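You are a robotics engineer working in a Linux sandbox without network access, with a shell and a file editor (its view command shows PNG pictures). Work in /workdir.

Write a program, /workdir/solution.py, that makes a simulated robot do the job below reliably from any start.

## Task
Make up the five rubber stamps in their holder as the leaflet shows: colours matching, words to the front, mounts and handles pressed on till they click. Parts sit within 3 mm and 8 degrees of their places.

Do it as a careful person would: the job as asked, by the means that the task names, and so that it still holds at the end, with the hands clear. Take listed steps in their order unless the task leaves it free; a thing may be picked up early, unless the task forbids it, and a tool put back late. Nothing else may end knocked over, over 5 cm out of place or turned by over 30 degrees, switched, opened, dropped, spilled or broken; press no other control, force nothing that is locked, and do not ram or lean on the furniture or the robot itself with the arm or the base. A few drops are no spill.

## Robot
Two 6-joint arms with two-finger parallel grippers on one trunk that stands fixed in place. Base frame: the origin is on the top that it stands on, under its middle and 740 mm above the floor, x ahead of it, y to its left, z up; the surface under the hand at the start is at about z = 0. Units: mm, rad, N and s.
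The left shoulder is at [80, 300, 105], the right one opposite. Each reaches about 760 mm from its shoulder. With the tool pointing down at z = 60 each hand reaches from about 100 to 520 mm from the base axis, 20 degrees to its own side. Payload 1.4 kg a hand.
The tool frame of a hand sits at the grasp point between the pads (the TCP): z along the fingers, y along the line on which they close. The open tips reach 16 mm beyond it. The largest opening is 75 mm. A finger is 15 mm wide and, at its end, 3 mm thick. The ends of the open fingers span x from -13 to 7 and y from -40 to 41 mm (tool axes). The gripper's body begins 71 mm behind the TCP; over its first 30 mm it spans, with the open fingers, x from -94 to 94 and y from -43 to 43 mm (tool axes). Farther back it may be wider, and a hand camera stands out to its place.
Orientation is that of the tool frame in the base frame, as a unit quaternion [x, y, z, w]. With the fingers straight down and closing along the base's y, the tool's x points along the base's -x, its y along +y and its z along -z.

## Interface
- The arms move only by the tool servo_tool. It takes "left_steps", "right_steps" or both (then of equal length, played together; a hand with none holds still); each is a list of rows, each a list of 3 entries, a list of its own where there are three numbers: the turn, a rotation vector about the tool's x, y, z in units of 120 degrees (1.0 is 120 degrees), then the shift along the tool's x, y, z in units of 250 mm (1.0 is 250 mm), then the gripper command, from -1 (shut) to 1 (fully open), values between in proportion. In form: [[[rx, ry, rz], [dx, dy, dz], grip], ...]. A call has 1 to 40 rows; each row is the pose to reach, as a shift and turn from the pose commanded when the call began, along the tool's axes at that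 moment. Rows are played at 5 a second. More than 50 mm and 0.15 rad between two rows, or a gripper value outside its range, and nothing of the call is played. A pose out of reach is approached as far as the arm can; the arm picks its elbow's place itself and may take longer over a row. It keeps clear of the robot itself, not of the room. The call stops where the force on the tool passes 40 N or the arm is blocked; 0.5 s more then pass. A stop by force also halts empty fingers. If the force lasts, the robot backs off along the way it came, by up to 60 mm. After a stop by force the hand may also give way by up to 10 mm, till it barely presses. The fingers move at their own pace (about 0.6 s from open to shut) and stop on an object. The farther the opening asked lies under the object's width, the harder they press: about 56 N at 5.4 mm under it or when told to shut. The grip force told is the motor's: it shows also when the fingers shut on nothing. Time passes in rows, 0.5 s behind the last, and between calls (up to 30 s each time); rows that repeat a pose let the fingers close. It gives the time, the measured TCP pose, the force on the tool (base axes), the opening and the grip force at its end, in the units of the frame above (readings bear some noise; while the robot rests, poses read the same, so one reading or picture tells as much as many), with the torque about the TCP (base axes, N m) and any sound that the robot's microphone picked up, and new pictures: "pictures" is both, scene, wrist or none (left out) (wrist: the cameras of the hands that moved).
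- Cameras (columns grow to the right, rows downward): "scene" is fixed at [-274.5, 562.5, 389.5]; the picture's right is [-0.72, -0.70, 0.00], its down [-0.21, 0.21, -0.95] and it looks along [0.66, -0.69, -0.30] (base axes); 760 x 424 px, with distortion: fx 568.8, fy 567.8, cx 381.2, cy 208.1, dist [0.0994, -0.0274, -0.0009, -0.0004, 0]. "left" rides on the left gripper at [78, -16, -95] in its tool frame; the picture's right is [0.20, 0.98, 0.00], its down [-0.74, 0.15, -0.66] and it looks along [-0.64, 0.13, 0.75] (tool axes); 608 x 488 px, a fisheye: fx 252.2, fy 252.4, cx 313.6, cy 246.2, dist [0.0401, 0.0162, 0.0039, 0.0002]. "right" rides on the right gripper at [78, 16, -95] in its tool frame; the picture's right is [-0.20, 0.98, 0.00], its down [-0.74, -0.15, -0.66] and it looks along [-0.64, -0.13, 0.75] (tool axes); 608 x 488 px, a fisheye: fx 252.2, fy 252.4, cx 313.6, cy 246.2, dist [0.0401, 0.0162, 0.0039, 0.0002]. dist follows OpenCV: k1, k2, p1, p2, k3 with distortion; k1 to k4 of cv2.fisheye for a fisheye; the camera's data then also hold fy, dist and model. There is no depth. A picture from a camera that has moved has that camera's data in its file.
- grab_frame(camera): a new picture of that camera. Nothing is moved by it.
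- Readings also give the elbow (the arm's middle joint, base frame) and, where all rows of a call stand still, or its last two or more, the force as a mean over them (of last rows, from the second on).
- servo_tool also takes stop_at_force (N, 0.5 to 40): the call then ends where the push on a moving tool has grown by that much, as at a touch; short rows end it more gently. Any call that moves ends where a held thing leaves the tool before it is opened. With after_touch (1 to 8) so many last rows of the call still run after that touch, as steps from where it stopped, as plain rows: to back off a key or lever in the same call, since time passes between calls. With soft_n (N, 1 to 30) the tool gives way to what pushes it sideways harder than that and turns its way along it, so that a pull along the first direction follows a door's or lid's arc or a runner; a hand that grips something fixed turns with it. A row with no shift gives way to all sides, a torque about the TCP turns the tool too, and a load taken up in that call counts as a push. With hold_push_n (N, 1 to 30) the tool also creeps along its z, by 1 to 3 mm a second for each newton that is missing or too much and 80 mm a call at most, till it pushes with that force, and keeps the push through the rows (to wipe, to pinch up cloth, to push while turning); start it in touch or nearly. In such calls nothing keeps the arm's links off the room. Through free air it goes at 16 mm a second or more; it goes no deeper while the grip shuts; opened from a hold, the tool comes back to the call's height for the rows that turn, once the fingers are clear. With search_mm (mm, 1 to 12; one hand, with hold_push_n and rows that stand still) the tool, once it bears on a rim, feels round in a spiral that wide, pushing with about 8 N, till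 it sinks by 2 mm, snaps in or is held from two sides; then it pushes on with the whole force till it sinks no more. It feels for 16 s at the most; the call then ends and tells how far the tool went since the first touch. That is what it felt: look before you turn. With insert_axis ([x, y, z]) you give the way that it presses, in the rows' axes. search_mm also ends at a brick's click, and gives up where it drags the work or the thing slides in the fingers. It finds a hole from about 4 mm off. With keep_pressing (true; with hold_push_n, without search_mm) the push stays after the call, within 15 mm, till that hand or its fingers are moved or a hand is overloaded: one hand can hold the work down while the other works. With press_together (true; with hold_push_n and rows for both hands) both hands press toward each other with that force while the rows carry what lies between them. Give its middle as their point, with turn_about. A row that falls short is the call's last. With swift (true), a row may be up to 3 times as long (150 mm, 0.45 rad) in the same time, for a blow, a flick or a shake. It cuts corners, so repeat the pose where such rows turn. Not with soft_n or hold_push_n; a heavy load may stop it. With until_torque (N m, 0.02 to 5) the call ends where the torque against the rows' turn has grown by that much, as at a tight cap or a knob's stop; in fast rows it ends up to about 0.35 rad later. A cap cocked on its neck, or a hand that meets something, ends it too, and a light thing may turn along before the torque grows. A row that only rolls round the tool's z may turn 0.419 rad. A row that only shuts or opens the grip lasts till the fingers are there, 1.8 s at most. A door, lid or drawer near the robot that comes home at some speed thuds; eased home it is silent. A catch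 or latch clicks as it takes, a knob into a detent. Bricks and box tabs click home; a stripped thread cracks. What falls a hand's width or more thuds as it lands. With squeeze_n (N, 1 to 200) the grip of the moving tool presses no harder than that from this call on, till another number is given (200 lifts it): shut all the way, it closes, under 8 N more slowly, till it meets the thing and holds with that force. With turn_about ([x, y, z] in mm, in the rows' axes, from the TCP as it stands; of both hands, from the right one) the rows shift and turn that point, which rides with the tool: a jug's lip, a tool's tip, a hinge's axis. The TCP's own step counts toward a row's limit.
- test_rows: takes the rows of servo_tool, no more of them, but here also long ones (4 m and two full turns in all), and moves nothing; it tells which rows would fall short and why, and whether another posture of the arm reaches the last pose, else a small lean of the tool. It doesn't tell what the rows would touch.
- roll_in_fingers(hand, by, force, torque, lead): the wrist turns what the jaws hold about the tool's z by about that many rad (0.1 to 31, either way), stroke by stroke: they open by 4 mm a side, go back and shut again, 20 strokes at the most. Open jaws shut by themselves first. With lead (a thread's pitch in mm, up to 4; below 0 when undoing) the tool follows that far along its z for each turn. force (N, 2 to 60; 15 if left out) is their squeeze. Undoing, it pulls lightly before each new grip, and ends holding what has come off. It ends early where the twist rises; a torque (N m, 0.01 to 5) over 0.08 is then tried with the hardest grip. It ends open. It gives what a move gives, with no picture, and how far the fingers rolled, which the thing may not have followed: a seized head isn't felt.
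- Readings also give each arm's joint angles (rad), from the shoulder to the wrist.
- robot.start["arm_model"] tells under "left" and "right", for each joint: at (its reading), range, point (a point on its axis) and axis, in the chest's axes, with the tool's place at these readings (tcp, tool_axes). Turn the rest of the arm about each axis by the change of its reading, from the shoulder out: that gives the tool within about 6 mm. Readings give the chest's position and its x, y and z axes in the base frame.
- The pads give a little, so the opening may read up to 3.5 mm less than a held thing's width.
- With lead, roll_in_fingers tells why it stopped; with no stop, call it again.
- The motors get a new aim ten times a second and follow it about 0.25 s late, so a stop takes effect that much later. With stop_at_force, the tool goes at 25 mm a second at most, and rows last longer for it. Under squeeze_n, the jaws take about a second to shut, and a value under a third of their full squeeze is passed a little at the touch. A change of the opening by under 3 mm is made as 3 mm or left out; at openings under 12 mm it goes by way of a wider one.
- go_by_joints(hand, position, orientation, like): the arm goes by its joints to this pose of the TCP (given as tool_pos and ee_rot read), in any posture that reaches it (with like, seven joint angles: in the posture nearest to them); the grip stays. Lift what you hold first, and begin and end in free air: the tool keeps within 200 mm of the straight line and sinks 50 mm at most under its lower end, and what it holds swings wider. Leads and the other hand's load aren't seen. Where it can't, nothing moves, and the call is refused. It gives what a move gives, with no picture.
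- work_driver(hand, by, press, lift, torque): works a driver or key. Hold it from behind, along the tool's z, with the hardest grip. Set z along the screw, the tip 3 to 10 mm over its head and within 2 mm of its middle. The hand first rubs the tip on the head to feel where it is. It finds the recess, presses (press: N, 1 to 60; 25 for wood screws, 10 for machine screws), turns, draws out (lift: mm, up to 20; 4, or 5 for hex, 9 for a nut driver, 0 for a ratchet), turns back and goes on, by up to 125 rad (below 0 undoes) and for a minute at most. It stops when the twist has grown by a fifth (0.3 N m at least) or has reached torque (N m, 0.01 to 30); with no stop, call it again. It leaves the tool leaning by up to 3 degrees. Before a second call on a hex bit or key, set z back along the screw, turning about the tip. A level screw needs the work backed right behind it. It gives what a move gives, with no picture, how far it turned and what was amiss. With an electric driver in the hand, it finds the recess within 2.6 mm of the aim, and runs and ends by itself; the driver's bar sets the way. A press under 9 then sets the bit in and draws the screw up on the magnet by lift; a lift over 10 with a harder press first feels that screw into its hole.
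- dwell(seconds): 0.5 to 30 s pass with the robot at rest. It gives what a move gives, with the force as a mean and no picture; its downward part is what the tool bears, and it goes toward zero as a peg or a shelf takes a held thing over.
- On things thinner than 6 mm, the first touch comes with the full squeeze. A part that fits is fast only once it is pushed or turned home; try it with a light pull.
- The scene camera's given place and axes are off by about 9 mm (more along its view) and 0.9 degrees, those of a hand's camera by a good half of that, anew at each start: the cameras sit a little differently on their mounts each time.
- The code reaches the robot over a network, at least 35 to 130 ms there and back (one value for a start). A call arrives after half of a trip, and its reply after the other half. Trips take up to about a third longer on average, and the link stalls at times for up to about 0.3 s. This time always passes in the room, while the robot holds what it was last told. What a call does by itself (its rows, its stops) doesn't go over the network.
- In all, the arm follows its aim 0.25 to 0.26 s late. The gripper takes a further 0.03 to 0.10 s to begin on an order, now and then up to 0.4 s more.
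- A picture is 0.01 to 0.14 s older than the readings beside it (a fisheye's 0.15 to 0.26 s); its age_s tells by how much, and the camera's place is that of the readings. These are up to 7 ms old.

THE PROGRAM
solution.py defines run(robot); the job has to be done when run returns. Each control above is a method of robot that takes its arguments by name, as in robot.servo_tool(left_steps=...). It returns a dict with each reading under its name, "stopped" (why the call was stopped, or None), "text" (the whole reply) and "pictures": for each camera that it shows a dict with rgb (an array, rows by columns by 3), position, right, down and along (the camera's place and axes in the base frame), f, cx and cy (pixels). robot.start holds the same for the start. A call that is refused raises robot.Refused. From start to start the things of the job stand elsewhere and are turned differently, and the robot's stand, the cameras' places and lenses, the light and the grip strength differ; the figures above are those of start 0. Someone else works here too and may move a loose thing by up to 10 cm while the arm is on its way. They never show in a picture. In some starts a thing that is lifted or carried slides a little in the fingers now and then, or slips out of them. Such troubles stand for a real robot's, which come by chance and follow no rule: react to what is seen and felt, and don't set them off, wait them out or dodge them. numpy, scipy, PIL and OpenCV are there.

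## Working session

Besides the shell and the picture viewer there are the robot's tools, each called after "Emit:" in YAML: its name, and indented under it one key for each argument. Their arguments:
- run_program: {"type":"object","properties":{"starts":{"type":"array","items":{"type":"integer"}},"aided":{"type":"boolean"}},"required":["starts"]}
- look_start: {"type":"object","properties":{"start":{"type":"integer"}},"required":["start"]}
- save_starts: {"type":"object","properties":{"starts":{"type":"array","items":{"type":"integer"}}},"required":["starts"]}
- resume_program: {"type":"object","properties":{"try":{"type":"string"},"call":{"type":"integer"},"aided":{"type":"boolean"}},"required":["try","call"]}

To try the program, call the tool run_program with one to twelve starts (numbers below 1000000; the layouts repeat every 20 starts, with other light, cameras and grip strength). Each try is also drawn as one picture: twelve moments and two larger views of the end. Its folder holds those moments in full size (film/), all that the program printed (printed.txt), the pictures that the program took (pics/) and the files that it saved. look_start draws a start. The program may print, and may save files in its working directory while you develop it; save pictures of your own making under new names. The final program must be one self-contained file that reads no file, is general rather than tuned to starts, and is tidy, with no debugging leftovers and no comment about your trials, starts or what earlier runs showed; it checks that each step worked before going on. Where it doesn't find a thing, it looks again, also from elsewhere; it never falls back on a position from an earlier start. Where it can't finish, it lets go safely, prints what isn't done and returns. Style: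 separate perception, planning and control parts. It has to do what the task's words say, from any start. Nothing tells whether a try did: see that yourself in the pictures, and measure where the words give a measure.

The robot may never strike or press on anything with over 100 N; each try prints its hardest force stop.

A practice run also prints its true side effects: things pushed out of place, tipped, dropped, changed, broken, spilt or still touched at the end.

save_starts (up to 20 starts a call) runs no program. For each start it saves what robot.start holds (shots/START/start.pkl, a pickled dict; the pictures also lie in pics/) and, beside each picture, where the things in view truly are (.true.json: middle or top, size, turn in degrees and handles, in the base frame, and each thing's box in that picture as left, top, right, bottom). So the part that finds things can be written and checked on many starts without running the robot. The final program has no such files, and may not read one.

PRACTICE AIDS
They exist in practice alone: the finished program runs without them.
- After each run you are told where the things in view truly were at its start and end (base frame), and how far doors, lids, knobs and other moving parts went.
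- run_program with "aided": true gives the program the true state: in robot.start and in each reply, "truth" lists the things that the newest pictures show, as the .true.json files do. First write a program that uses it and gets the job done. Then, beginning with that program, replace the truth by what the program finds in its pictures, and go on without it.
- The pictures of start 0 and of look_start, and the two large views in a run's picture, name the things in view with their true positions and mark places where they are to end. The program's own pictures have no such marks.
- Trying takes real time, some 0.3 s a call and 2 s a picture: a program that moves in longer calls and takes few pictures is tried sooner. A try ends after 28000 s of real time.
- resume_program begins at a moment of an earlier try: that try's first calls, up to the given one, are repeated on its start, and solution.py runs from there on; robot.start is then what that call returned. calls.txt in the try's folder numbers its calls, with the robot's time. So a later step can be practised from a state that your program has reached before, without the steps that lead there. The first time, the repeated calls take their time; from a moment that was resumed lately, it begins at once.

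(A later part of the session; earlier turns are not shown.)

```bash
cd /workdir; cat src/f_perception.py; cat dev/tsurvey.py dev/common.py dev/build.py
```

```text
# ======================================================================================
# Perception: finding and following the things
# ======================================================================================

Sighting = namedtuple('Sighting', 'pose score sure')
NO_BOXES = Boxes([])


def make_things():
    things = [Thing('holder', None, holder_shape()), Thing('rack', None, rack_shape()), Thing('leaflet', None, leaflet_shape())]
    for kind, make_shape in (('die', die_shape), ('mount', mount_shape), ('handle', HandleShape)):
        things += [Thing(kind, colour, make_shape(colour)) for colour in COLOURS]
    return things


class Perception:
    """Brings the world up to date with the pictures."""

    def __init__(self, world):
        self.world = world
        self.holder, self.rack, self.leaflet = world.things[:3]
        self.parts = world.things[3:]
        self.finger_fits = dict.fromkeys(SIDES, 0)

    def take(self, side, data, opening):
        """Make a picture ready; the first ones of a camera also show how it sits on its hand."""
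        picture = Picture(data)
        picture.side, picture.joints = side, inverse(side, picture.read_pose @ inv(camera_mount(side)))
        self.world.set_joints(side, picture.joints)
        if self.finger_fits[side] < 6 and opening > 60:
            self.finger_fits[side] += self.fit_fingers(picture, finger_shape(opening))
        picture.mask_fingers(self.world.mount(side), opening)
        picture.relate_to_table(self.camera(picture), Boxes(self.world.boxes()))
        return picture

    def camera(self, picture):
        self.world.set_joints(picture.side, picture.joints)
        return self.world.camera_frame(picture.side).pose

    def predictor(self, picture, of):
        self.world.set_joints(picture.side, picture.joints)
        return lambda: self.world.frame(of).seen_from(self.world.camera_frame(picture.side))

    def blockers(self, picture, thing):
        to_camera = inv(self.camera(picture))
        return Boxes([(to_camera @ pose, half) for pose, half in self.world.boxes([thing])])

    def fit_fingers(self, picture, shape):
        predict = self.predictor(picture, picture.side)
        frame = predict()
        pose, covariance = frame.pose, self.world.uncertainty(frame)
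        if not self.finger_fits[picture.side]:
            pose = search_pose(picture, shape, pose, 1.5 * covariance, NO_BOXES, picture.usable, 2000)
        fit = fit_edges(picture, shape, pose, (frame.pose, covariance), NO_BOXES)
        return bool(fit and fit.matched > 0.75 * fit.seen and self.world.correct(predict, fit.pose, fit.rows, fit.values, 30))

    # ---- things whose place is known ----

    def follow(self, picture, thing):
        """Refine a known thing. True if it is there, False if it is not, None if it can't be told."""
        predict = self.predictor(picture, thing)
        frame, blockers = predict(), self.blockers(picture, thing)
        covariance = self.world.uncertainty(frame)
        if len(visible_edges(picture, thing.shape, frame.pose, blockers)[1]) < max(14, len(thing.shape.edges) // 12):
            return None
        blur = np.sqrt(np.trace(covariance[:3, :3]) + 400 * np.trace(covariance[3:, 3:])) * picture.focal[0] / norm(frame.pose[:3, 3])
        starts = [frame.pose]
        if blur > 2.5:
            starts.append(search_pose(picture, thing.shape, frame.pose, 1.5 * covariance, blockers, picture.usable))
        fits = [fit_edges(picture, thing.shape, start, (frame.pose, covariance), blockers, (3, 2, 2)) for start in starts]
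        fit = max(filter(None, fits), key=lambda fit: fit.matched, default=None)
        picture.fits[thing] = fit
        if not fit or fit.matched < 0.6 * fit.seen:
            return False
        return self.world.correct(predict, fit.pose, fit.rows, fit.values, 30)

    def follow_all(self, picture, first=()):
        """Follow everything near the camera; the big things come first, as they fix the arm best."""
        eye = self.camera(picture)[:3, 3]
        near = [thing for thing in self.world.things if thing.known and thing not in first
                and norm(self.world.pose(thing)[:3, 3] - eye) < (350 if thing in self.parts else 650)]
        return {thing: self.follow(picture, thing) for thing in [*first, *near]}

    # ---- things that have to be found ----

    def claim_known(self, picture, except_for=()):
        to_camera = inv(self.camera(picture))
        picture.unclaimed = picture.usable.copy()
        for thing in self.world.things:
            if thing.known and thing is not self.leaflet and thing not in except_for:
                picture.claim(thing.shape, to_camera @ self.world.pose(thing))

    def likely_spots(self, picture, thing, around, radius):
        """Spots on the table where the picture has a blot of the thing's colours and size."""
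        camera, small = self.camera(picture), thing in self.parts
        step, window = (4, 5) if small else (12, 3)
        offsets = np.arange(-radius - 40, radius + 40, step)
        spots = np.dstack(np.meshgrid(around[0] + offsets, around[1] + offsets, 12.0))
        pixels = picture.project(transform(inv(camera), spots))
        colours, unclaimed = sample(picture.colour, pixels), sample(picture.unclaimed, pixels)
        own = [m for m in np.unique(thing.shape.patches.material) if (thing.shape.patches.material == m).mean() > 0.1]
        if thing.kind in ('die', 'handle'):
            own = [MATERIALS.index(thing.colour)]
        blot = np.maximum(evidence(colours[..., None, :], own).max(-1), 0) * unclaimed
        strength = cv2.blur(blot, (window, window))
        if small:
            strength -= cv2.blur(blot, (25, 25))
        bare = cv2.blur(np.maximum(evidence(colours, 0), 0) * unclaimed, (21, 21))
        keep = (strength > 0.25) & (bare > 0.1) & (norm(spots[..., :2] - around[:2], axis=-1) < radius)
        keep &= norm(spots - camera[:3, 3], axis=-1) < 700
        if small:
            keep &= strength >= cv2.dilate(strength, np.ones((7, 7))) - 0.25
            keep[1::2] = keep[:, 1::2] = False
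        spots, strength = spots[keep], strength[keep]
        if self.leaflet.known:
            strength = strength * ~Boxes([(self.world.pose(self.leaflet) @ box, half) for box, half in self.leaflet.shape.boxes]).hide(camera[:3, 3], spots)
        order = np.argsort(-strength)[:120 if small else 400]
        return spots[order[strength[order] > 0]] * (1, 1, 0)

    def sight(self, picture, thing, around=WORK_CENTRE, radius=650, resting=None):
        """The best match for a thing lying within a radius of a spot, or None."""
        spots = self.likely_spots(picture, thing, around, radius)
        if not len(spots):
            return None
        resting = resting_poses(thing.kind, thing.colour)[:1] if resting is None else resting
        headings = turn(Z, np.arange(0, 360, 20 if thing in self.parts else 6) * DEG)
        poses = (make_pose(position=spots)[:, None, None] @ headings[:, None] @ np.array(resting)).reshape(-1, 4, 4)
        patches = select(thing.shape.patches, slice(None, None, 1 + len(thing.shape.patches.point) // 80))
        to_camera = inv(self.camera(picture))
        scores = np.concatenate([colour_score(picture, patches, to_camera @ some, picture.unclaimed)
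                                 for some in np.array_split(poses, 1 + len(poses) // 2000)])
        sightings, centres = [], transform(poses, centre_of(thing.shape)[None])[:, 0]
        floor = max(0.05, scores.max() - 0.3)
        for _ in range(4):
            best = scores.argmax()
            if scores[best] < floor:
                break
            sightings.append(self.examine(picture, thing, poses[best]))
            alike = (poses[:, :3, :3] * poses[best, :3, :3]).sum((1, 2)) > 1 + 2 * np.cos(50 * DEG)
            if thing.kind in ('die', 'rack'):
                alike |= (poses[:, :3, :3] * (poses[best] @ turn(Z, np.pi))[:3, :3]).sum((1, 2)) > 1 + 2 * np.cos(50 * DEG)
            scores[alike & (norm(centres - centres[best], axis=1) < (25 if thing in self.parts else 50))] = -1
        return max(sightings, key=lambda sighting: sighting.score, default=None)

    def examine(self, picture, thing, pose, freedom=None):
        """Fit a thing near a guessed pose, leaving the world as it is."""
        camera, blockers = self.camera(picture), self.blockers(picture, thing)
        freedom = spread((6, 6, 0.3), (0.2, 0.2, 10 if thing in self.parts else 3)) if freedom is None else freedom
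        guess = Frame(pose, np.zeros((6, len(self.world.state)))).seen_from(self.world.camera_frame(picture.side))
        covariance = self.world.uncertainty(guess) + in_own_axes(pose, freedom)
        found = search_pose(picture, thing.shape, guess.pose, covariance, blockers, picture.unclaimed, 200 if thing in self.parts else 500)
        fit = fit_edges(picture, thing.shape, found, (guess.pose, 4 * covariance), blockers, (3, 3, 2, 2))
        if fit:
            found = fit.pose
        colours = colour_score(picture, thing.shape.surface(inv(found)[:3, 3]), found[None], picture.unclaimed)[0]
        edges = fit.matched / (fit.seen + 8) if fit else 0
        sure = colours > 0.3 and edges > 0.55
        if thing.kind == 'die' and fit:
            front = word_side(picture, thing, found)
            found = found @ turn(Z, np.pi * (front < 0))
            sure &= abs(front) > 0.4
        return Sighting(camera @ found, colours + edges, sure)

    def adopt(self, picture, thing, sighting, resting=None):
        """Enter a sighted thing into the world, flat on the table."""
        resting = resting_poses(thing.kind, thing.colour)[:1] if resting is None else resting
        self.world.put(thing, None, settled(thing, sighting.pose, resting), ON_TABLE)
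        self.world.unsettle(thing, spread((0, 0, 0.4), (0.5, 0.5, 0)) * (thing.kind == 'handle'))
        predict = self.predictor(picture, thing)
        frame, seen = predict(), inv(self.camera(picture)) @ sighting.pose
        fit = fit_edges(picture, thing.shape, seen, (frame.pose, self.world.uncertainty(frame)), self.blockers(picture, thing), (3, 2, 2))
        picture.fits[thing] = fit
        if not (sighting.sure and fit and self.world.correct(predict, fit.pose, fit.rows, fit.values, 30)):
            self.world.put(thing, None, thing.anchor, ON_TABLE / 25)
        thing.sure = sighting.sure

    def find_leaflet(self, pictures):
        """Search the table for the leaflet's print, which faces the robot."""
        bearing, distance, across = np.meshgrid(np.arange(-60, 81, 4) * DEG, np.arange(200, 800, 11.0), np.arange(-600, 501, 30.0))
        poses = (turn(Z, bearing) @ shift(distance, across) @ turn(Z, -np.pi / 2)).reshape(-1, 4, 4)
        poses = poses[norm(poses[:, :3, 3] - WORK_CENTRE, axis=1) < 480]
        views = [(picture, inv(self.camera(picture))) for picture in pictures]
        scores = np.concatenate([sum(leaflet_score(picture, to_camera @ some, 2) for picture, to_camera in views)
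                                 for some in np.array_split(poses, 20)])
        poses, random = poses[np.argsort(-scores)[:30]], np.random.default_rng(0)
        for size in (1.0, 0.5, 0.2):
            poses = (poses[:, None] @ from_twist(random.normal(size=(30, 6)) * (15, 5, 0, 0, 0, 2 * DEG) * size)).reshape(-1, 4, 4)
            scores = sum(leaflet_score(picture, to_camera @ poses, 7) for picture, to_camera in views)
            poses = poses[np.argsort(-scores)[:15]]
        self.leaflet_score = scores.max() / len(views)
        if scores.max() > 0.15 * len(views):
            self.world.put(self.leaflet, None, poses[0], spread((5, 4, 0.3), (0.7, 0.1, 1)))

    def find_handles_in_rack(self, pictures):
        """Tell which handle stands in which hole of the rack."""
        holes = shift(RACK_PITCH * np.arange(-2, 3), 0, RACK_SIZE[2] - HANDLE_PEG)
        free = [thing for thing in self.parts if thing.kind == 'handle' and not thing.known]
        views = [(picture, inv(self.camera(picture)) @ self.world.pose(self.rack) @ holes) for picture in pictures]
        for thing in free:
            scores = np.max([colour_score(picture, thing.shape.patches, poses, picture.unclaimed) for picture, poses in views], 0)
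            thing.rack_scores = scores
            if scores.max() > 0.45:
                self.world.put(thing, self.rack, holes[scores.argmax()], spread((0.6, 0.6, 0.2), (0.7, 0.7, 0.1)))
                thing.sure = True


def settled(thing, pose, resting):
    """The resting pose on the table that is nearest to a pose."""
    rest = max(resting, key=lambda rest: rest[2, 2] * pose[2, 2] + (thing.kind != 'handle') * rest[2, :2] @ pose[2, :2])
    middle = centre_of(thing.shape)
    if thing.kind == 'handle':
        angle = np.arctan2(pose[1, 2], pose[0, 2])
    else:
        angle = heading(pose @ inv(rest))
    level = turn(Z, angle) @ rest
    return moved(level, (transform(pose, middle) - transform(level, middle)) * (1, 1, 0))


from common import *
def survey(P,shots,verbose=False):
    w=P.world;t0=time.time()
    pics=[P.take(*s) for s in shots];t1=time.time()
    right=[p for p in pics if p.side=='right'];left=[p for p in pics if p.side=='left']
    def best(thing,pp,enough=1.45):
        out=[]
        for p in pp:
            s=P.sight(p,thing)
            if s: out.append((s.score,p,s))
            if s and s.sure and s.score>enough: break
        return max(out,key=lambda o:o[0],default=None)
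    for t in (P.holder,P.rack):
        b=best(t,[right[i] for i in (4,3,5,2)])
        if verbose:print(t.name,b and b[2].score,b and b[2].sure)
        if b: P.adopt(b[1],t,b[2])
        for p in right+left[2:4]+left[1:2]+left[4:]: P.follow_all(p)
    t2=time.time()
    P.find_leaflet([right[i] for i in (4,3,6)]);t3=time.time()
    for p in pics:
        p.relate_to_table(P.camera(p),Boxes(w.boxes()));P.follow_all(p)
    P.find_handles_in_rack(right)
    for p in pics: P.claim_known(p)
    found=[(t,p,P.sight(p,t)) for t in P.parts if not t.known for p in pics];t4=time.time()
    found=sorted([f for f in found if f[2]],key=lambda f:-f[2].score)
    for t,p,s in found:
        c=transform(s.pose,centre_of(t.shape))
        if t.known or s.score<.5 or any(o.known and norm(transform(w.pose(o),centre_of(o.shape))-c)<24 for o in P.parts): continue
        P.adopt(p,t,s);t.score=s.score
    if verbose:print('times',np.diff([t0,t1,t2,t3,t4]))
    return pics,found
def report(P,s,found=()):
    w=P.world;tr=truth(s);out=[]
    A=tr['holder']@inv(w.pose(P.holder)) if P.holder.known else np.eye(4)
    for t in w.things:
        if t.kind=='leaflet': out.append('leaflet %.2f %s %.0f'%(P.leaflet_score,transform(w.pose(t),[0,96.5,0])[:2].round(),heading(w.pose(t))/DEG) if t.known else 'NO LEAFLET %.2f'%P.leaflet_score);continue
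        if not t.known: out.append(t.name+' MISSING');continue
        M=A@w.pose(t) if t is not P.holder else w.pose(t)
        if t.name in tr: d=norm(M[:2,3]-tr[t.name][:2,3]);a=wrap(heading(M)-heading(tr[t.name]))/DEG
        elif t.kind=='handle' and tr.get('lying',[0])[0]==t.colour: d=norm(transform(M,[0,0,29])[:2]-tr['lying'][1][:2]);a=0
        else: continue
        if t.kind=='handle':a=0
        if t.kind=='rack':a=wrap(2*a*DEG)/2/DEG
        if d>(5 if t is not P.holder else 15) or abs(a)>5 or not t.sure: out.append('%s %s%.2f d%.0f a%.0f'%(t.name,'S' if t.sure else '?',getattr(t,'score',0),d,a))
    print(s,P.finger_fits,'; '.join(out))
if __name__=='__main__':
  for s in map(int,sys.argv[1:]):
    L=pickle.load(open(f'/workdir/runs/009_start{s}/log.pkl','rb'));P=Perception(World(make_things()))
    st=pickle.load(open(f'/workdir/shots/{s%20}/start.pkl','rb'))
    sh=[(h,p,r[h+'_gripper_width']) for h,r,p in L];sh=sh[:7]+[sh[7]]+sh[7:]
    pics,found=survey(P,sh,len(sys.argv)<3);report(P,s,found)
import sys;sys.path.insert(0,'/workdir/dev')
import pickle,json,glob,time,os
from S import *
import S
np.set_printoptions(precision=2,suppress=True,linewidth=200)
WORD=dict(received='blue',urgent='red',copy='green',paid='yellow',void='white')
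def truth(start):
    d={}
    for f in glob.glob(f'/workdir/shots/{start%20}/pics/*.true.json'):
        for t in json.load(open(f))['things']: d[t['name']]=t
    out={}
    for n,t in d.items():
        w=n.split();c=t['centre'];M=shift(c[0],c[1],0)@turn(Z,t['yaw']*DEG)
        if w[-1]=='holder': out['holder']=M
        elif w[-1]=='die': out[w[0]+' die']=M
        elif w[-1]=='mount': out[WORD[w[0]]+' mount']=M
        elif w[-1]=='handle':
            if t['tilt']<10: out[w[0]+' handle']=M@shift(z=6)
            else: out['lying']=(w[0],np.array(c),t['yaw'])
    for k,c in enumerate(('red','yellow','white','blue','green')):
        if c+' handle' in out and ('rack' not in out or c=='white'): out['rack']=out[c+' handle']@shift(-(k-2)*62,0,-6)
    return out
def draw(pic,fits,scale=2,gain=True):
    im=pic.rgb[:380,:,::-1];im=np.clip(im*max(1,min(4,170/np.percentile(im,85))),0,255).astype(np.uint8)
    im=cv2.resize(im,None,fx=scale,fy=scale,interpolation=cv2.INTER_CUBIC)
    for f in fits:
        e,px,n,off,res,c=f.detail
        for p,r,cc in zip(px+n*(off-res)[:,None],res,c):
            cv2.circle(im,tuple(np.int32(((p+.5)*scale-.5)*16)),14,(0,255,0) if abs(r)<.9 and cc>.02 else (255,0,255),-1,16,4)
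    return im[::-1,::-1].copy()
def grid(ims,cols,out='/workdir/pics/m.png'):
    ims=list(ims)
    while len(ims)%cols: ims.append(ims[0]*0)
    cv2.imwrite(out,np.vstack([np.hstack(ims[i:i+cols]) for i in range(0,len(ims),cols)]))
def newthings():
    t=[Thing('holder','',holder_shape()),Thing('rack','',rack_shape())]
    for c in COLOURS: t+=[Thing('die',c,die_shape(c)),Thing('mount',c,mount_shape(c)),Thing('handle',c,HandleShape(c))]
    return t
import glob,re,sys
HEAD='''
TAGS=[]
def TAG(t):
    if t not in TAGS: TAGS.append(t)
    return TAGS.index(t)
'''
def source():
    fs=sorted(glob.glob('/workdir/src/[a-z]_*.py'));s=[open(f).read() for f in fs]
    return s[0]+(HEAD if 'TAG(' in ''.join(s) else '')+''.join(s[1:])
open('/workdir/dev/S.py','w').write(source())
```

```bash
cd /workdir; cat dev/exp1.py dev/exp2.py dev/boot.py dev/t13.py dev/t14.py; cat plotlay.py; ls pics; head -30 lay.txt
```

```text
from boot import *
class Hand:
    def __init__(s,robot,side,w):
        s.r=robot;s.side=side;s.w=w;s.grip=1.;s.take(robot.start);s.log=[];s.n=0
    def take(s,r):
        s.last=r;s.q=np.delete(r[s.side+'_joint angles'],2)*([-1,1,1,1,1,1] if s.side=='left' else 1)
        s.read=make_pose(Rotation.from_quat(r[s.side+'_ee_rot']).as_matrix(),r[s.side+'_tool_pos']);s.q=inverse(s.side,s.read)
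        s.w.set_joints(s.side,s.q);s.width=r[s.side+'_gripper_width']
    def pose(s): return s.w.pose(s.side)
    def rows(s,poses,**k):
        tw=to_twist(inv(s.read)@np.array(poses))
        r=s.r.servo_tool(**{s.side+'_steps':[[(t[3:]/(120*DEG)).tolist(),(t[:3]/250).tolist(),float(s.grip)] for t in tw]},**k);s.take(r);return r
    def go(s,M,step=40,hold=0,**k):
        q=s.w.joints_for(s.side,M);assert joint_room(q)>0,(q,M);G=forward(s.side,q)
        t=to_twist(inv(s.read)@G);n=int(max(1,np.ceil(norm(t[:3])/step),np.ceil(norm(t[3:])/.13)))
        return s.rows([s.read@from_twist(t*f) for f in list(np.arange(1,n+1)/n)+[1]*hold],**k)
    def route(s,M):
        q=s.w.joints_for(s.side,M);assert joint_room(q)>0,(q,M)
        n=int(max(2,np.ceil(abs(q-s.q).sum()/.1)));n=min(n,39);s.rows(forward(s.side,s.q+(q-s.q)*(np.arange(1,n+1)/n)[:,None]))
    def err(s,M):
        p=s.pose();return np.r_[p[:3,3]-M[:3,3],Rotation.from_matrix(p[:3,:3]@M[:3,:3].T).as_rotvec()/DEG]
    def settle(s,M,tol=.35,n=5,tag='',**k):
        out=[]
        for i in range(n):
            r=s.go(M,**k);e=s.err(M);out.append(str(e.round(1)))
            if norm(e[:2])<tol and abs(e[2])<2*tol and norm(e[3:])<.5 or r['stopped']: break
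        print('  settle',tag,*out,r['stopped'] or '')
    def jaw(s,w,**k):
        s.grip=-1 if w is None else w/37.5-1;r=s.rows([s.read]*2,**k);print('  jaw',w,s.width,r[s.side+'_grip_force'],r['stopped'] or '')
    def look(s,tag='',first=False):
        s.r.dwell(seconds=.5);d=s.r.grab_frame(camera=s.side)['pictures'][s.side];log=[];pic,fits=process(s.w,s.side,d,s.width,first,log)
        C=s.w.camera_frame(s.side).pose
        s.log.append(dict(tag=tag,side=s.side,data=d,width=s.width,mount=s.w.mount(s.side),C=C,poses={t.name:s.w.pose(t) for t in s.w.things if t.known}))
        cv2.imwrite('v%02d_%s.jpg'%(s.n,tag),draw(pic,fits));s.n+=1
        print(' look',s.n-1,tag,[(t if isinstance(t,str) else t.name,f.matched,f.seen,su and round(float(su))) for t,f,su in log if isinstance(t,str) or t.kind=='holder' or t.colour==s.col])
    def say(s,tag):
        r=s.last;print('  >',tag,'t',r['time'],'F',r[s.side+'_ft_force'],r['stopped'],[l for l in r['text'].split('\n') if not l.startswith(('left','right','chest','time'))])
def polar(side,az,r,z,lean): return shift(*ARM_BASE[side][:2],0)@turn(Z,az*DEG)@shift(r,0,z)@turn(Y,-lean*DEG)@DOWN
def up(M,z): return moved(M,(0,0,z))
def run(robot):
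    s=int(os.getcwd().split('start')[-1].split('_')[0]);w=setup(s);a=Hand(robot,'right',w);T={t.name:t for t in w.things};H=T['holder']
    col={0:'white',8:'green',14:'green',4:'white',9:'white',3:'yellow'}[s%20];a.col=col
    try: job(robot,w,a,T,H,col)
    finally: pickle.dump(a.log,open('log.pkl','wb'))
def job(robot,w,a,T,H,col):
    process(w,'right',robot.start['pictures']['right'],a.width,True,[])
    a.route(polar('right',0,240,140,15))
    for az,r,z,l in((36,220,195,22),(4,220,195,22),(0,200,130,0),(45,200,130,0)): a.route(polar('right',az,r,z,l));a.look('survey',True)
    below=H;seat=shift(POCKET_X[col],0,21-POCKET_DEPTH)
    for kind,h,nxt in(('die',5+15.4,shift(z=10)),('mount',5+15.4,shift(z=8)),('handle',52,None)):
        t=T[col+' '+kind];print('==',t.name)
        best=None
        for k in range(4):
            G=shift(z=h)@turn(Z,k*90*DEG)@DOWN
            m=min(joint_room(w.joints_for('right',up(P@G,dz))) for P in(w.pose(t),w.pose(below)@seat) for dz in(0,45))
            sc=min(m,.2)-.1*abs(w.joints_for('right',w.pose(below)@seat@G)[5])
            if best is None or sc>best[0]:best=(sc,G,k)
        G=best[1];width=27 if kind=='handle' else FOOTPRINT[col][1-best[2]%2];print('k',best[2],best[0])
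        a.grip=1.;M=w.pose(t)@G;a.route(up(M,125-M[2,3]) if kind!='handle' else up(M,60));w.unsettle(t,spread((1,1,0),(0,0,1)));a.look('far')
        a.go(up(w.pose(t)@G,45));a.look('near');a.go(up(w.pose(t)@G,25));a.look('nearer')
        a.jaw(width+14);a.settle(up(w.pose(t)@G,12),tag='above');a.settle(w.pose(t)@G,tag='grasp',step=6);a.look('around')
        a.jaw(None);w.hand_over(t,'right');w.unsettle(t,spread((1,1.5,.7),(1.5,1.5,2)));a.look('shut');print('in hand',to_twist(G@w.local_pose(t))/[1,1,1,DEG,DEG,DEG])
        a.go(up(a.pose(),30),step=10);w.unsettle(t,spread(.5,1));a.look('lifted');print('in hand',to_twist(G@w.local_pose(t))/[1,1,1,DEG,DEG,DEG],a.width)
        goal=lambda dz:w.pose(below)@seat@shift(z=dz)@(turn(Z,0) )@inv(w.local_pose(t))
        a.go(up(a.pose(),125-a.pose()[2,3]));a.route(goal(40));w.unsettle(t,spread(.5,1));a.look('over');print('in hand',to_twist(G@w.local_pose(t))/[1,1,1,DEG,DEG,DEG],a.width)
        dep={'die':5,'mount':6,'handle':10}[kind]
        rel=lambda:to_twist(inv(w.pose(below)@seat)@w.pose(t))/[1,1,1,DEG,DEG,DEG]
        for dz in(dep+12,dep+3):
            a.settle(goal(dz),tag=str(dz));print('  before',rel());a.look('hover');print('  after ',rel())
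        a.settle(goal(dep+2),tag='last');print('  rel',rel());a.say('hover')
        for dz in (dep-1.5,1,-1,-3):
            r=a.go(goal(dz),step=1.5,stop_at_force=8);print('  rel',rel());a.say('down')
            if r['stopped']:break
        a.look('down');print('  rel',rel())
        if kind!='die' :
            for F in(12,20,30):
                a.rows([a.read]*8,hold_push_n=F);print('  rel',rel());a.say('push %d'%F)
                if 'click' in a.last['text']:break
            w.unsettle(t,spread(.5,1));a.look('pushed');print('  rel',rel())
        w.hand_over(t,below);a.jaw(width+10);w.unsettle(t,spread(1,1.5));a.look('open');print('  rel',rel())
        a.go(up(a.pose(),30),step=10);a.jaw(75);a.look('left');print('  rel',rel())
        a.go(up(a.pose(),125-a.pose()[2,3]));a.look('left');print('  rel',rel())
        below=t;seat=nxt
from exp1 import *
import exp1
def job(robot,w,a,T,H,col):
    process(w,'right',robot.start['pictures']['right'],a.width,True,[])
    a.route(polar('right',0,240,140,15))
    for az,r,z,l in((36,220,195,22),(4,220,195,22),(0,200,130,0),(45,200,130,0)): a.route(polar('right',az,r,z,l));a.look('survey',True)
    a.route(polar('right',20,260,90,0))
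    cmd=a.read.copy();c0=cmd.copy();fr=[];rng=np.random.default_rng(1);off=np.zeros(3)
    for i in range(90):
        sg=(.5,1,2,5)[i%4];off=off*.9+rng.normal(0,sg,3);new=moved(c0,off);t=to_twist(inv(cmd)@new)
        r=robot.servo_tool(right_steps=[[[0,0,0],(t[:3]/250).tolist(),1.]]*(1+i%2*(i>45)*3));cmd=new;a.take(r);q1=a.q.copy()
        if i%3==0: a.take(robot.dwell(seconds=1.))
        fr.append((inverse('right',cmd),q1,a.q.copy(),r['right_ft_force']))
    pickle.dump(fr,open('fr.pkl','wb'))
    below=H;seat=shift(POCKET_X[col],0,21-POCKET_DEPTH)
    for kind,h,nxt in(('die',5.5+15.4,shift(z=10)),('mount',5+15.4,shift(z=8)),('handle',52,None)):
        t=T[col+' '+kind];print('==',t.name)
        best=None
        for k in range(4):
            G=shift(z=h)@turn(Z,k*90*DEG)@DOWN
            m=min(joint_room(w.joints_for('right',up(P@G,dz))) for P in(w.pose(t),w.pose(below)@seat) for dz in(0,45))
            sc=min(m,.2)-.1*abs(w.joints_for('right',w.pose(below)@seat@G)[5])
            if best is None or sc>best[0]:best=(sc,G,k)
        G=best[1];width=27 if kind=='handle' else FOOTPRINT[col][1-best[2]%2]
        a.grip=1.;M=w.pose(t)@G;a.route(up(M,125-M[2,3]) if kind!='handle' else up(M,60));w.unsettle(t,spread((1,1,0),(0,0,1)));a.look('far')
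        a.go(up(w.pose(t)@G,30));a.look('near')
        a.jaw(width+14);a.go(up(w.pose(t)@G,12));a.go(w.pose(t)@G,step=6);a.go(w.pose(t)@G);a.look('around')
        a.jaw(None);w.hand_over(t,'right');w.unsettle(t,spread((1,1.5,.7),(1.5,1.5,2)))
        a.go(up(a.pose(),30),step=10);w.unsettle(t,spread(.5,1));a.look('lifted');print('in hand',to_twist(G@w.local_pose(t))/[1,1,1,DEG,DEG,DEG],a.width)
        goal=lambda dz:w.pose(below)@seat@shift(z=dz)@inv(w.local_pose(t))
        a.go(up(a.pose(),125-a.pose()[2,3]));a.route(goal(40));w.unsettle(t,spread(.5,1));a.look('over')
        dep={'die':5,'mount':6,'handle':10}[kind]
        rel=lambda:to_twist(inv(w.pose(below)@seat)@w.pose(t))/[1,1,1,DEG,DEG,DEG]
        a.go(goal(dep+12));a.look('hover')
        for off in ((2.5,0),(0,-2.5),(-1.5,1.5),(0,0)) if kind=='die' else ((-2,2),):
            for i in range(3): a.go(moved(goal(dep+3),(*off,0)))
            w.unsettle(t,spread(.5,1));w.unsettle(H,spread((1,1,0),(0,0,.3)));a.look('hover');print('  rel',rel(),to_twist(G@w.local_pose(t))/[1,1,1,DEG,DEG,DEG],w.pose(H)[:2,3])
            a.rows([a.read]*3,hold_push_n=6 if kind=='die' else 30,search_mm=4);print('  rel',rel());a.say('search')
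            if kind=='die' and off!=(0,0): a.go(up(a.pose(),12),step=4)
        a.take(robot.dwell(seconds=.5));a.say('dwell');print('  rel',rel())
        a.jaw(width+10);a.say('open');w.put(t,below,seat,spread(.4,.5))
        a.go(up(a.pose(),30),step=10);a.jaw(75);w.unsettle(H,spread((1,1,0),(0,0,.3)));a.look('left');print('  rel',rel())
        a.go(up(a.pose(),125-a.pose()[2,3]));a.look('left');print('  rel',rel())
        below=t;seat=nxt
exp1.job=job
from common import *
rng=np.random.default_rng(0)
def esearch(pic,shape,pose,cov,bl,signed=False,n=1500):
    mean=pose;C=cov.copy()
    for d in (5,4,3,3,2,2):
        e,px,sp,nm,pl=visible_edges(pic,shape,mean,bl)
        if len(px)<6: return mean
        F=np.log(cv2.GaussianBlur(pic.rgb,(0,0),d/2)+10)
        tw=rng.multivariate_normal(np.zeros(6),C,n);P=mean@from_twist(tw)
        uv=pic.project(transform(P,e.point));g=sample(F,uv+nm*d*.7)-sample(F,uv-nm*d*.7)
        g=np.clip(g.mean(-1),-.3,.3) if signed else np.minimum(norm(g,axis=-1),.4)
        s=(g*sample(pic.usable,uv)).sum(1);el=tw[np.argsort(-s)[:25]]
        mean=mean@from_twist(el[:6].mean(0));C=np.cov(el.T)*1.0+C*.08
    return mean
def process(w,side,data,opening,first,log):
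    pic=Picture(data);w.set_joints(side,inverse(side,pic.read_pose@inv(camera_mount(side))));fits=[];none=Boxes([])
    if first:
        pr=lambda:w.frame(side).seen_from(w.camera_frame(side));fr=pr();cov=w.uncertainty(fr);sh=finger_shape(opening)
        f=fit_edges(pic,sh,esearch(pic,sh,fr.pose,cov*1.5,none,True),(fr.pose,cov),none)
        if f and f.matched>.6*f.seen: w.correct(pr,f.pose,f.rows,f.values,40);fits.append(f);log.append(('finger',f,None))
        else: print('finger fail',side,f and (f.matched,f.seen))
    pic.mask_fingers(w.mount(side),opening)
    C=w.camera_frame(side).pose
    for t in sorted([t for t in w.things if t.known],key=lambda t:norm(w.pose(t)[:3,3]-C[:3,3])/(3 if t.kind=='holder' else 1)):
        pr=lambda:w.frame(t).seen_from(w.camera_frame(side));fr=pr();cov=w.uncertainty(fr)
        if norm(fr.pose[:3,3])>(600 if t.kind in('holder','rack') else 380): continue
        Ci=inv(w.camera_frame(side).pose);bl=Boxes([(Ci@p,h) for p,h in w.boxes([t])])
        if len(visible_edges(pic,t.shape,fr.pose,bl)[1])<(30 if t.kind=='holder' else 18): continue
        p0=esearch(pic,t.shape,fr.pose,cov*1.5,bl) if np.trace(cov[:3,:3])>9 else fr.pose
        f=fit_edges(pic,t.shape,p0,(fr.pose,cov),bl,(3,3,2,2))
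        if f is None: continue
        fits.append(f)
        if f.matched>.6*f.seen:
            ok=w.correct(pr,f.pose,f.rows,f.values,40);log.append((t,f,w.surprise))
    return pic,fits
def setup(s):
    w=World(newthings());tr=truth(s)
    for t in w.things:
        if t.name in tr: w.put(t,None,tr[t.name],spread((.7,.7,.1),(.1,.1,.5)))
    return w
if __name__=='__main__':
  for s in map(int,sys.argv[1:]):
    L=pickle.load(open(f'/workdir/runs/009_start{s}/log.pkl','rb'));st=None;w=setup(s);ims=[];log=[]
    order=[10,9,11,8,7,12,2,1,3,0,4,5,6]
    for rep in range(2):
      out=[];log=[]
      for k in order:
        h,r,p=L[k];pic,fits=process(w,h,p,r[h+'_gripper_width'],rep==0,log)
        if rep: ims.append(cv2.resize(draw(pic,fits),None,fx=.66,fy=.66,interpolation=cv2.INTER_AREA));out.append((h,p,w.camera_frame(h).pose,w.mount(h),r[h+'_gripper_width']))
    print(s,len(log),'surprise',np.percentile([l[2] for l in log],[50,90,100]),[(h,np.degrees(w.error((h,'joints'))).round(1).tolist()) for h in SIDES])
    pickle.dump((out,{t.name:w.pose(t) for t in w.things if t.known}),open(f'/workdir/dev/boot{s}.pkl','wb'))
    grid([ims[i] for i in (0,1,3,4,6,7)],2)
from boot import *
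import io,contextlib
W={}
for s in (20,21,25,27,29,32,33,35,36,37,38,39):
    L=pickle.load(open(f'/workdir/runs/009_start{s}/log.pkl','rb'));w=setup(s)
    with contextlib.redirect_stdout(io.StringIO()):
      for rep in range(2):
        for k in [10,9,11,8,7,12,2,1,3,0,4,5,6]:
            h,r,p=L[k];process(w,h,p,r[h+'_gripper_width'],rep==0,[])
    W[s]=w.state.copy()
pickle.dump(W,open('/workdir/dev/states.pkl','wb'))
from common import *
from exp1 import polar
W=pickle.load(open('/workdir/dev/states.pkl','rb'));w=World(newthings())
for name in ('base','joints','sag','tool','camera'):
    A=np.array([W[s][w.block['right',name]] for s in W])/(DEG if name in('joints','sag') else [1,1,1,DEG,DEG,DEG]);print(name,A.mean(0),A.std(0))
for side in ('right','left'):
  for az,r,z in((0,340,110),(0,340,20),(0,240,60),(30,340,60),(-30,340,60),(30,240,60),(0,440,30),(60,300,60)):
    q=inverse(side,polar(side,az*(1 if side=='right' else -1),r,z,0));E=[]
    for s in W:
        if side=='left' and s in(21,27,33):continue
        w.state=W[s];E.append(w.true_frames(side,q)[-1][:3,3]-forward(side,q)[:3,3])
    print(side,az,r,z,np.mean(E,0),np.std(E,0))
from lay import *
col={'blue':(255,80,0),'green':(0,160,0),'red':(0,0,255),'white':(120,120,120),'yellow':(0,200,230),'received':(255,80,0),'copy':(0,160,0),'urgent':(0,0,255),'void':(120,120,120),'paid':(0,200,230),'stamp':(60,60,60),'leaflet':(0,0,0),'handle':(20,80,130)}
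tiles=[]
for s in range(20):
    d=truth(s)
    im=np.full((330,470,3),255,np.uint8)
    P=lambda x,y:(int((450-y)*0.4),int((750-x)*0.4))
    for y in(300,-300):
        cv2.circle(im,P(60,y),14,(0,0,0),1); cv2.circle(im,P(60,y),int(500*.4),(200,200,200),1)
    cv2.circle(im,P(0,0),20,(0,0,0),1)
    for n,t in d.items():
        c=np.array(t['centre'][:2]);a=np.radians(t['yaw']);u=np.array([np.cos(a),np.sin(a)]);v=np.array([-u[1],u[0]])
        L,W,_=t['size'];k=col[n.split()[0]]
        pts=np.array([P(*(c+i*u*L/2+j*v*W/2)) for i,j in((1,1),(1,-1),(-1,-1),(-1,1))])
        if 'stamp handle' in n: cv2.circle(im,P(*c),5,k,-1 if t['tilt']<10 else 1)
        elif 'die' in n: cv2.fillPoly(im,[pts],k)
        else: cv2.polylines(im,[pts],True,k,1)
        if 'handle' not in n or t['tilt']>10: cv2.line(im,P(*c),P(*(c+u*(L/2+15))),(0,0,0),1)
    cv2.putText(im,str(s),(5,20),0,0.7,(0,0,0),2); cv2.rectangle(im,(0,0),(469,329),(0,0,0),1)
    tiles.append(im)
cv2.imwrite('pics/lay.png',np.vstack([np.hstack(tiles[i*4:i*4+4]) for i in range(5)]))
t=[cv2.resize(cv2.imread(f'shots/{s}/pics/000_scene.png'),(500,279),interpolation=cv2.INTER_AREA) for s in range(20)]
cv2.imwrite('pics/scenes.png',np.vstack([np.hstack(t[i*4:i*4+4]) for i in range(5)]))
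a.png
b.png
lay.png
m.png
scenes.png
sv.png
--- 0 16 [398.0, 296.5, 109.6] [397.6, -297.2, 118.0] [0.0, 0.3, 105.2] [-274.5  562.5  389.5]
   blue stamp die [309.0, 81.0, 8.0] [56.0, 26.0, 16.0] -158.0 0 
   green stamp die [417.0, 156.0, 8.0] [44.0, 26.0, 16.0] 70.0 0 
   red stamp die [294.0, 266.0, 8.0] [50.0, 32.0, 16.0] -77.0 0 
   white stamp die [166.0, 36.0, 8.0] [34.0, 30.0, 16.0] 140.0 0 
   yellow stamp die [530.0, 87.0, 8.0] [40.0, 36.0, 16.0] 134.0 0 
   blue stamp handle [434.0, -303.0, 35.0] [27.0, 27.0, 58.0] -98.0 0 
   green stamp handle [425.0, -364.0, 35.0] [27.0, 27.0, 58.0] -98.0 0 
   red stamp handle [458.0, -19.0, 11.0] [27.0, 27.0, 58.0] 113.0 81 
   white stamp handle [442.0, -241.0, 35.0] [27.0, 27.0, 58.0] -98.0 0 
   yellow stamp handle [450.0, -180.0, 35.0] [27.0, 27.0, 58.0] -98.0 0 
   stamp holder [271.0, -198.0, 10.0] [335.0, 70.0, 21.0] -79.0 0 
   copy stamp mount [334.0, -483.0, 9.0] [44.0, 26.0, 18.0] 118.0 0 
   paid stamp mount [396.0, -439.0, 9.0] [40.0, 36.0, 18.0] -102.0 0 
   received stamp mount [480.0, -498.0, 9.0] [56.0, 26.0, 18.0] -151.0 0 
   urgent stamp mount [452.0, -612.0, 9.0] [50.0, 32.0, 18.0] -113.0 0 
   void stamp mount [216.0, -471.0, 9.0] [34.0, 30.0, 18.0] -68.0 0 
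--- 1 16 [295.3, 244.1, 145.4] [398.9, -296.8, 117.0] [0.0, 0.0, 104.9] [-451.4  310.3  333.7]
   blue stamp die [71.0, 161.0, 8.0] [56.0, 26.0, 16.0] 164.0 0 
   green stamp die [360.0, 64.0, 8.0] [44.0, 26.0, 16.0] 122.0 0 
   red stamp die [153.0, -158.0, 8.0] [50.0, 32.0, 16.0] 45.0 0 
   white stamp die [291.0, 213.0, 8.0] [34.0, 30.0, 16.0] 5.0 0 
   yellow stamp die [185.0, 75.0, 8.0] [40.0, 36.0, 16.0] 139.0 0 
   blue stamp handle [406.0, -77.0, 35.0] [27.0, 27.0, 58.0] -46.0 0 
   green stamp handle [449.0, -121.0, 35.0] [27.0, 27.0, 58.0] -46.0 0 
   red stamp handle [277.0, 57.0, 35.0] [27.0, 27.0, 58.0] -46.0 0 
   white stamp handle [363.0, -32.0, 35.0] [27.0, 27.0, 58.0] -46.0 0 
   yellow stamp handle [320.0, 12.0, 35.0] [27.0, 27.0, 58.0] -46.0 0 
   stamp holder [278.0, -125.0, 10.0] [335.0, 70.0, 21.0] -44.0 0 
   copy stamp mount [479.0, -391.0, 9.0] [44.0, 26.0, 18.0] -16.0 0 
```

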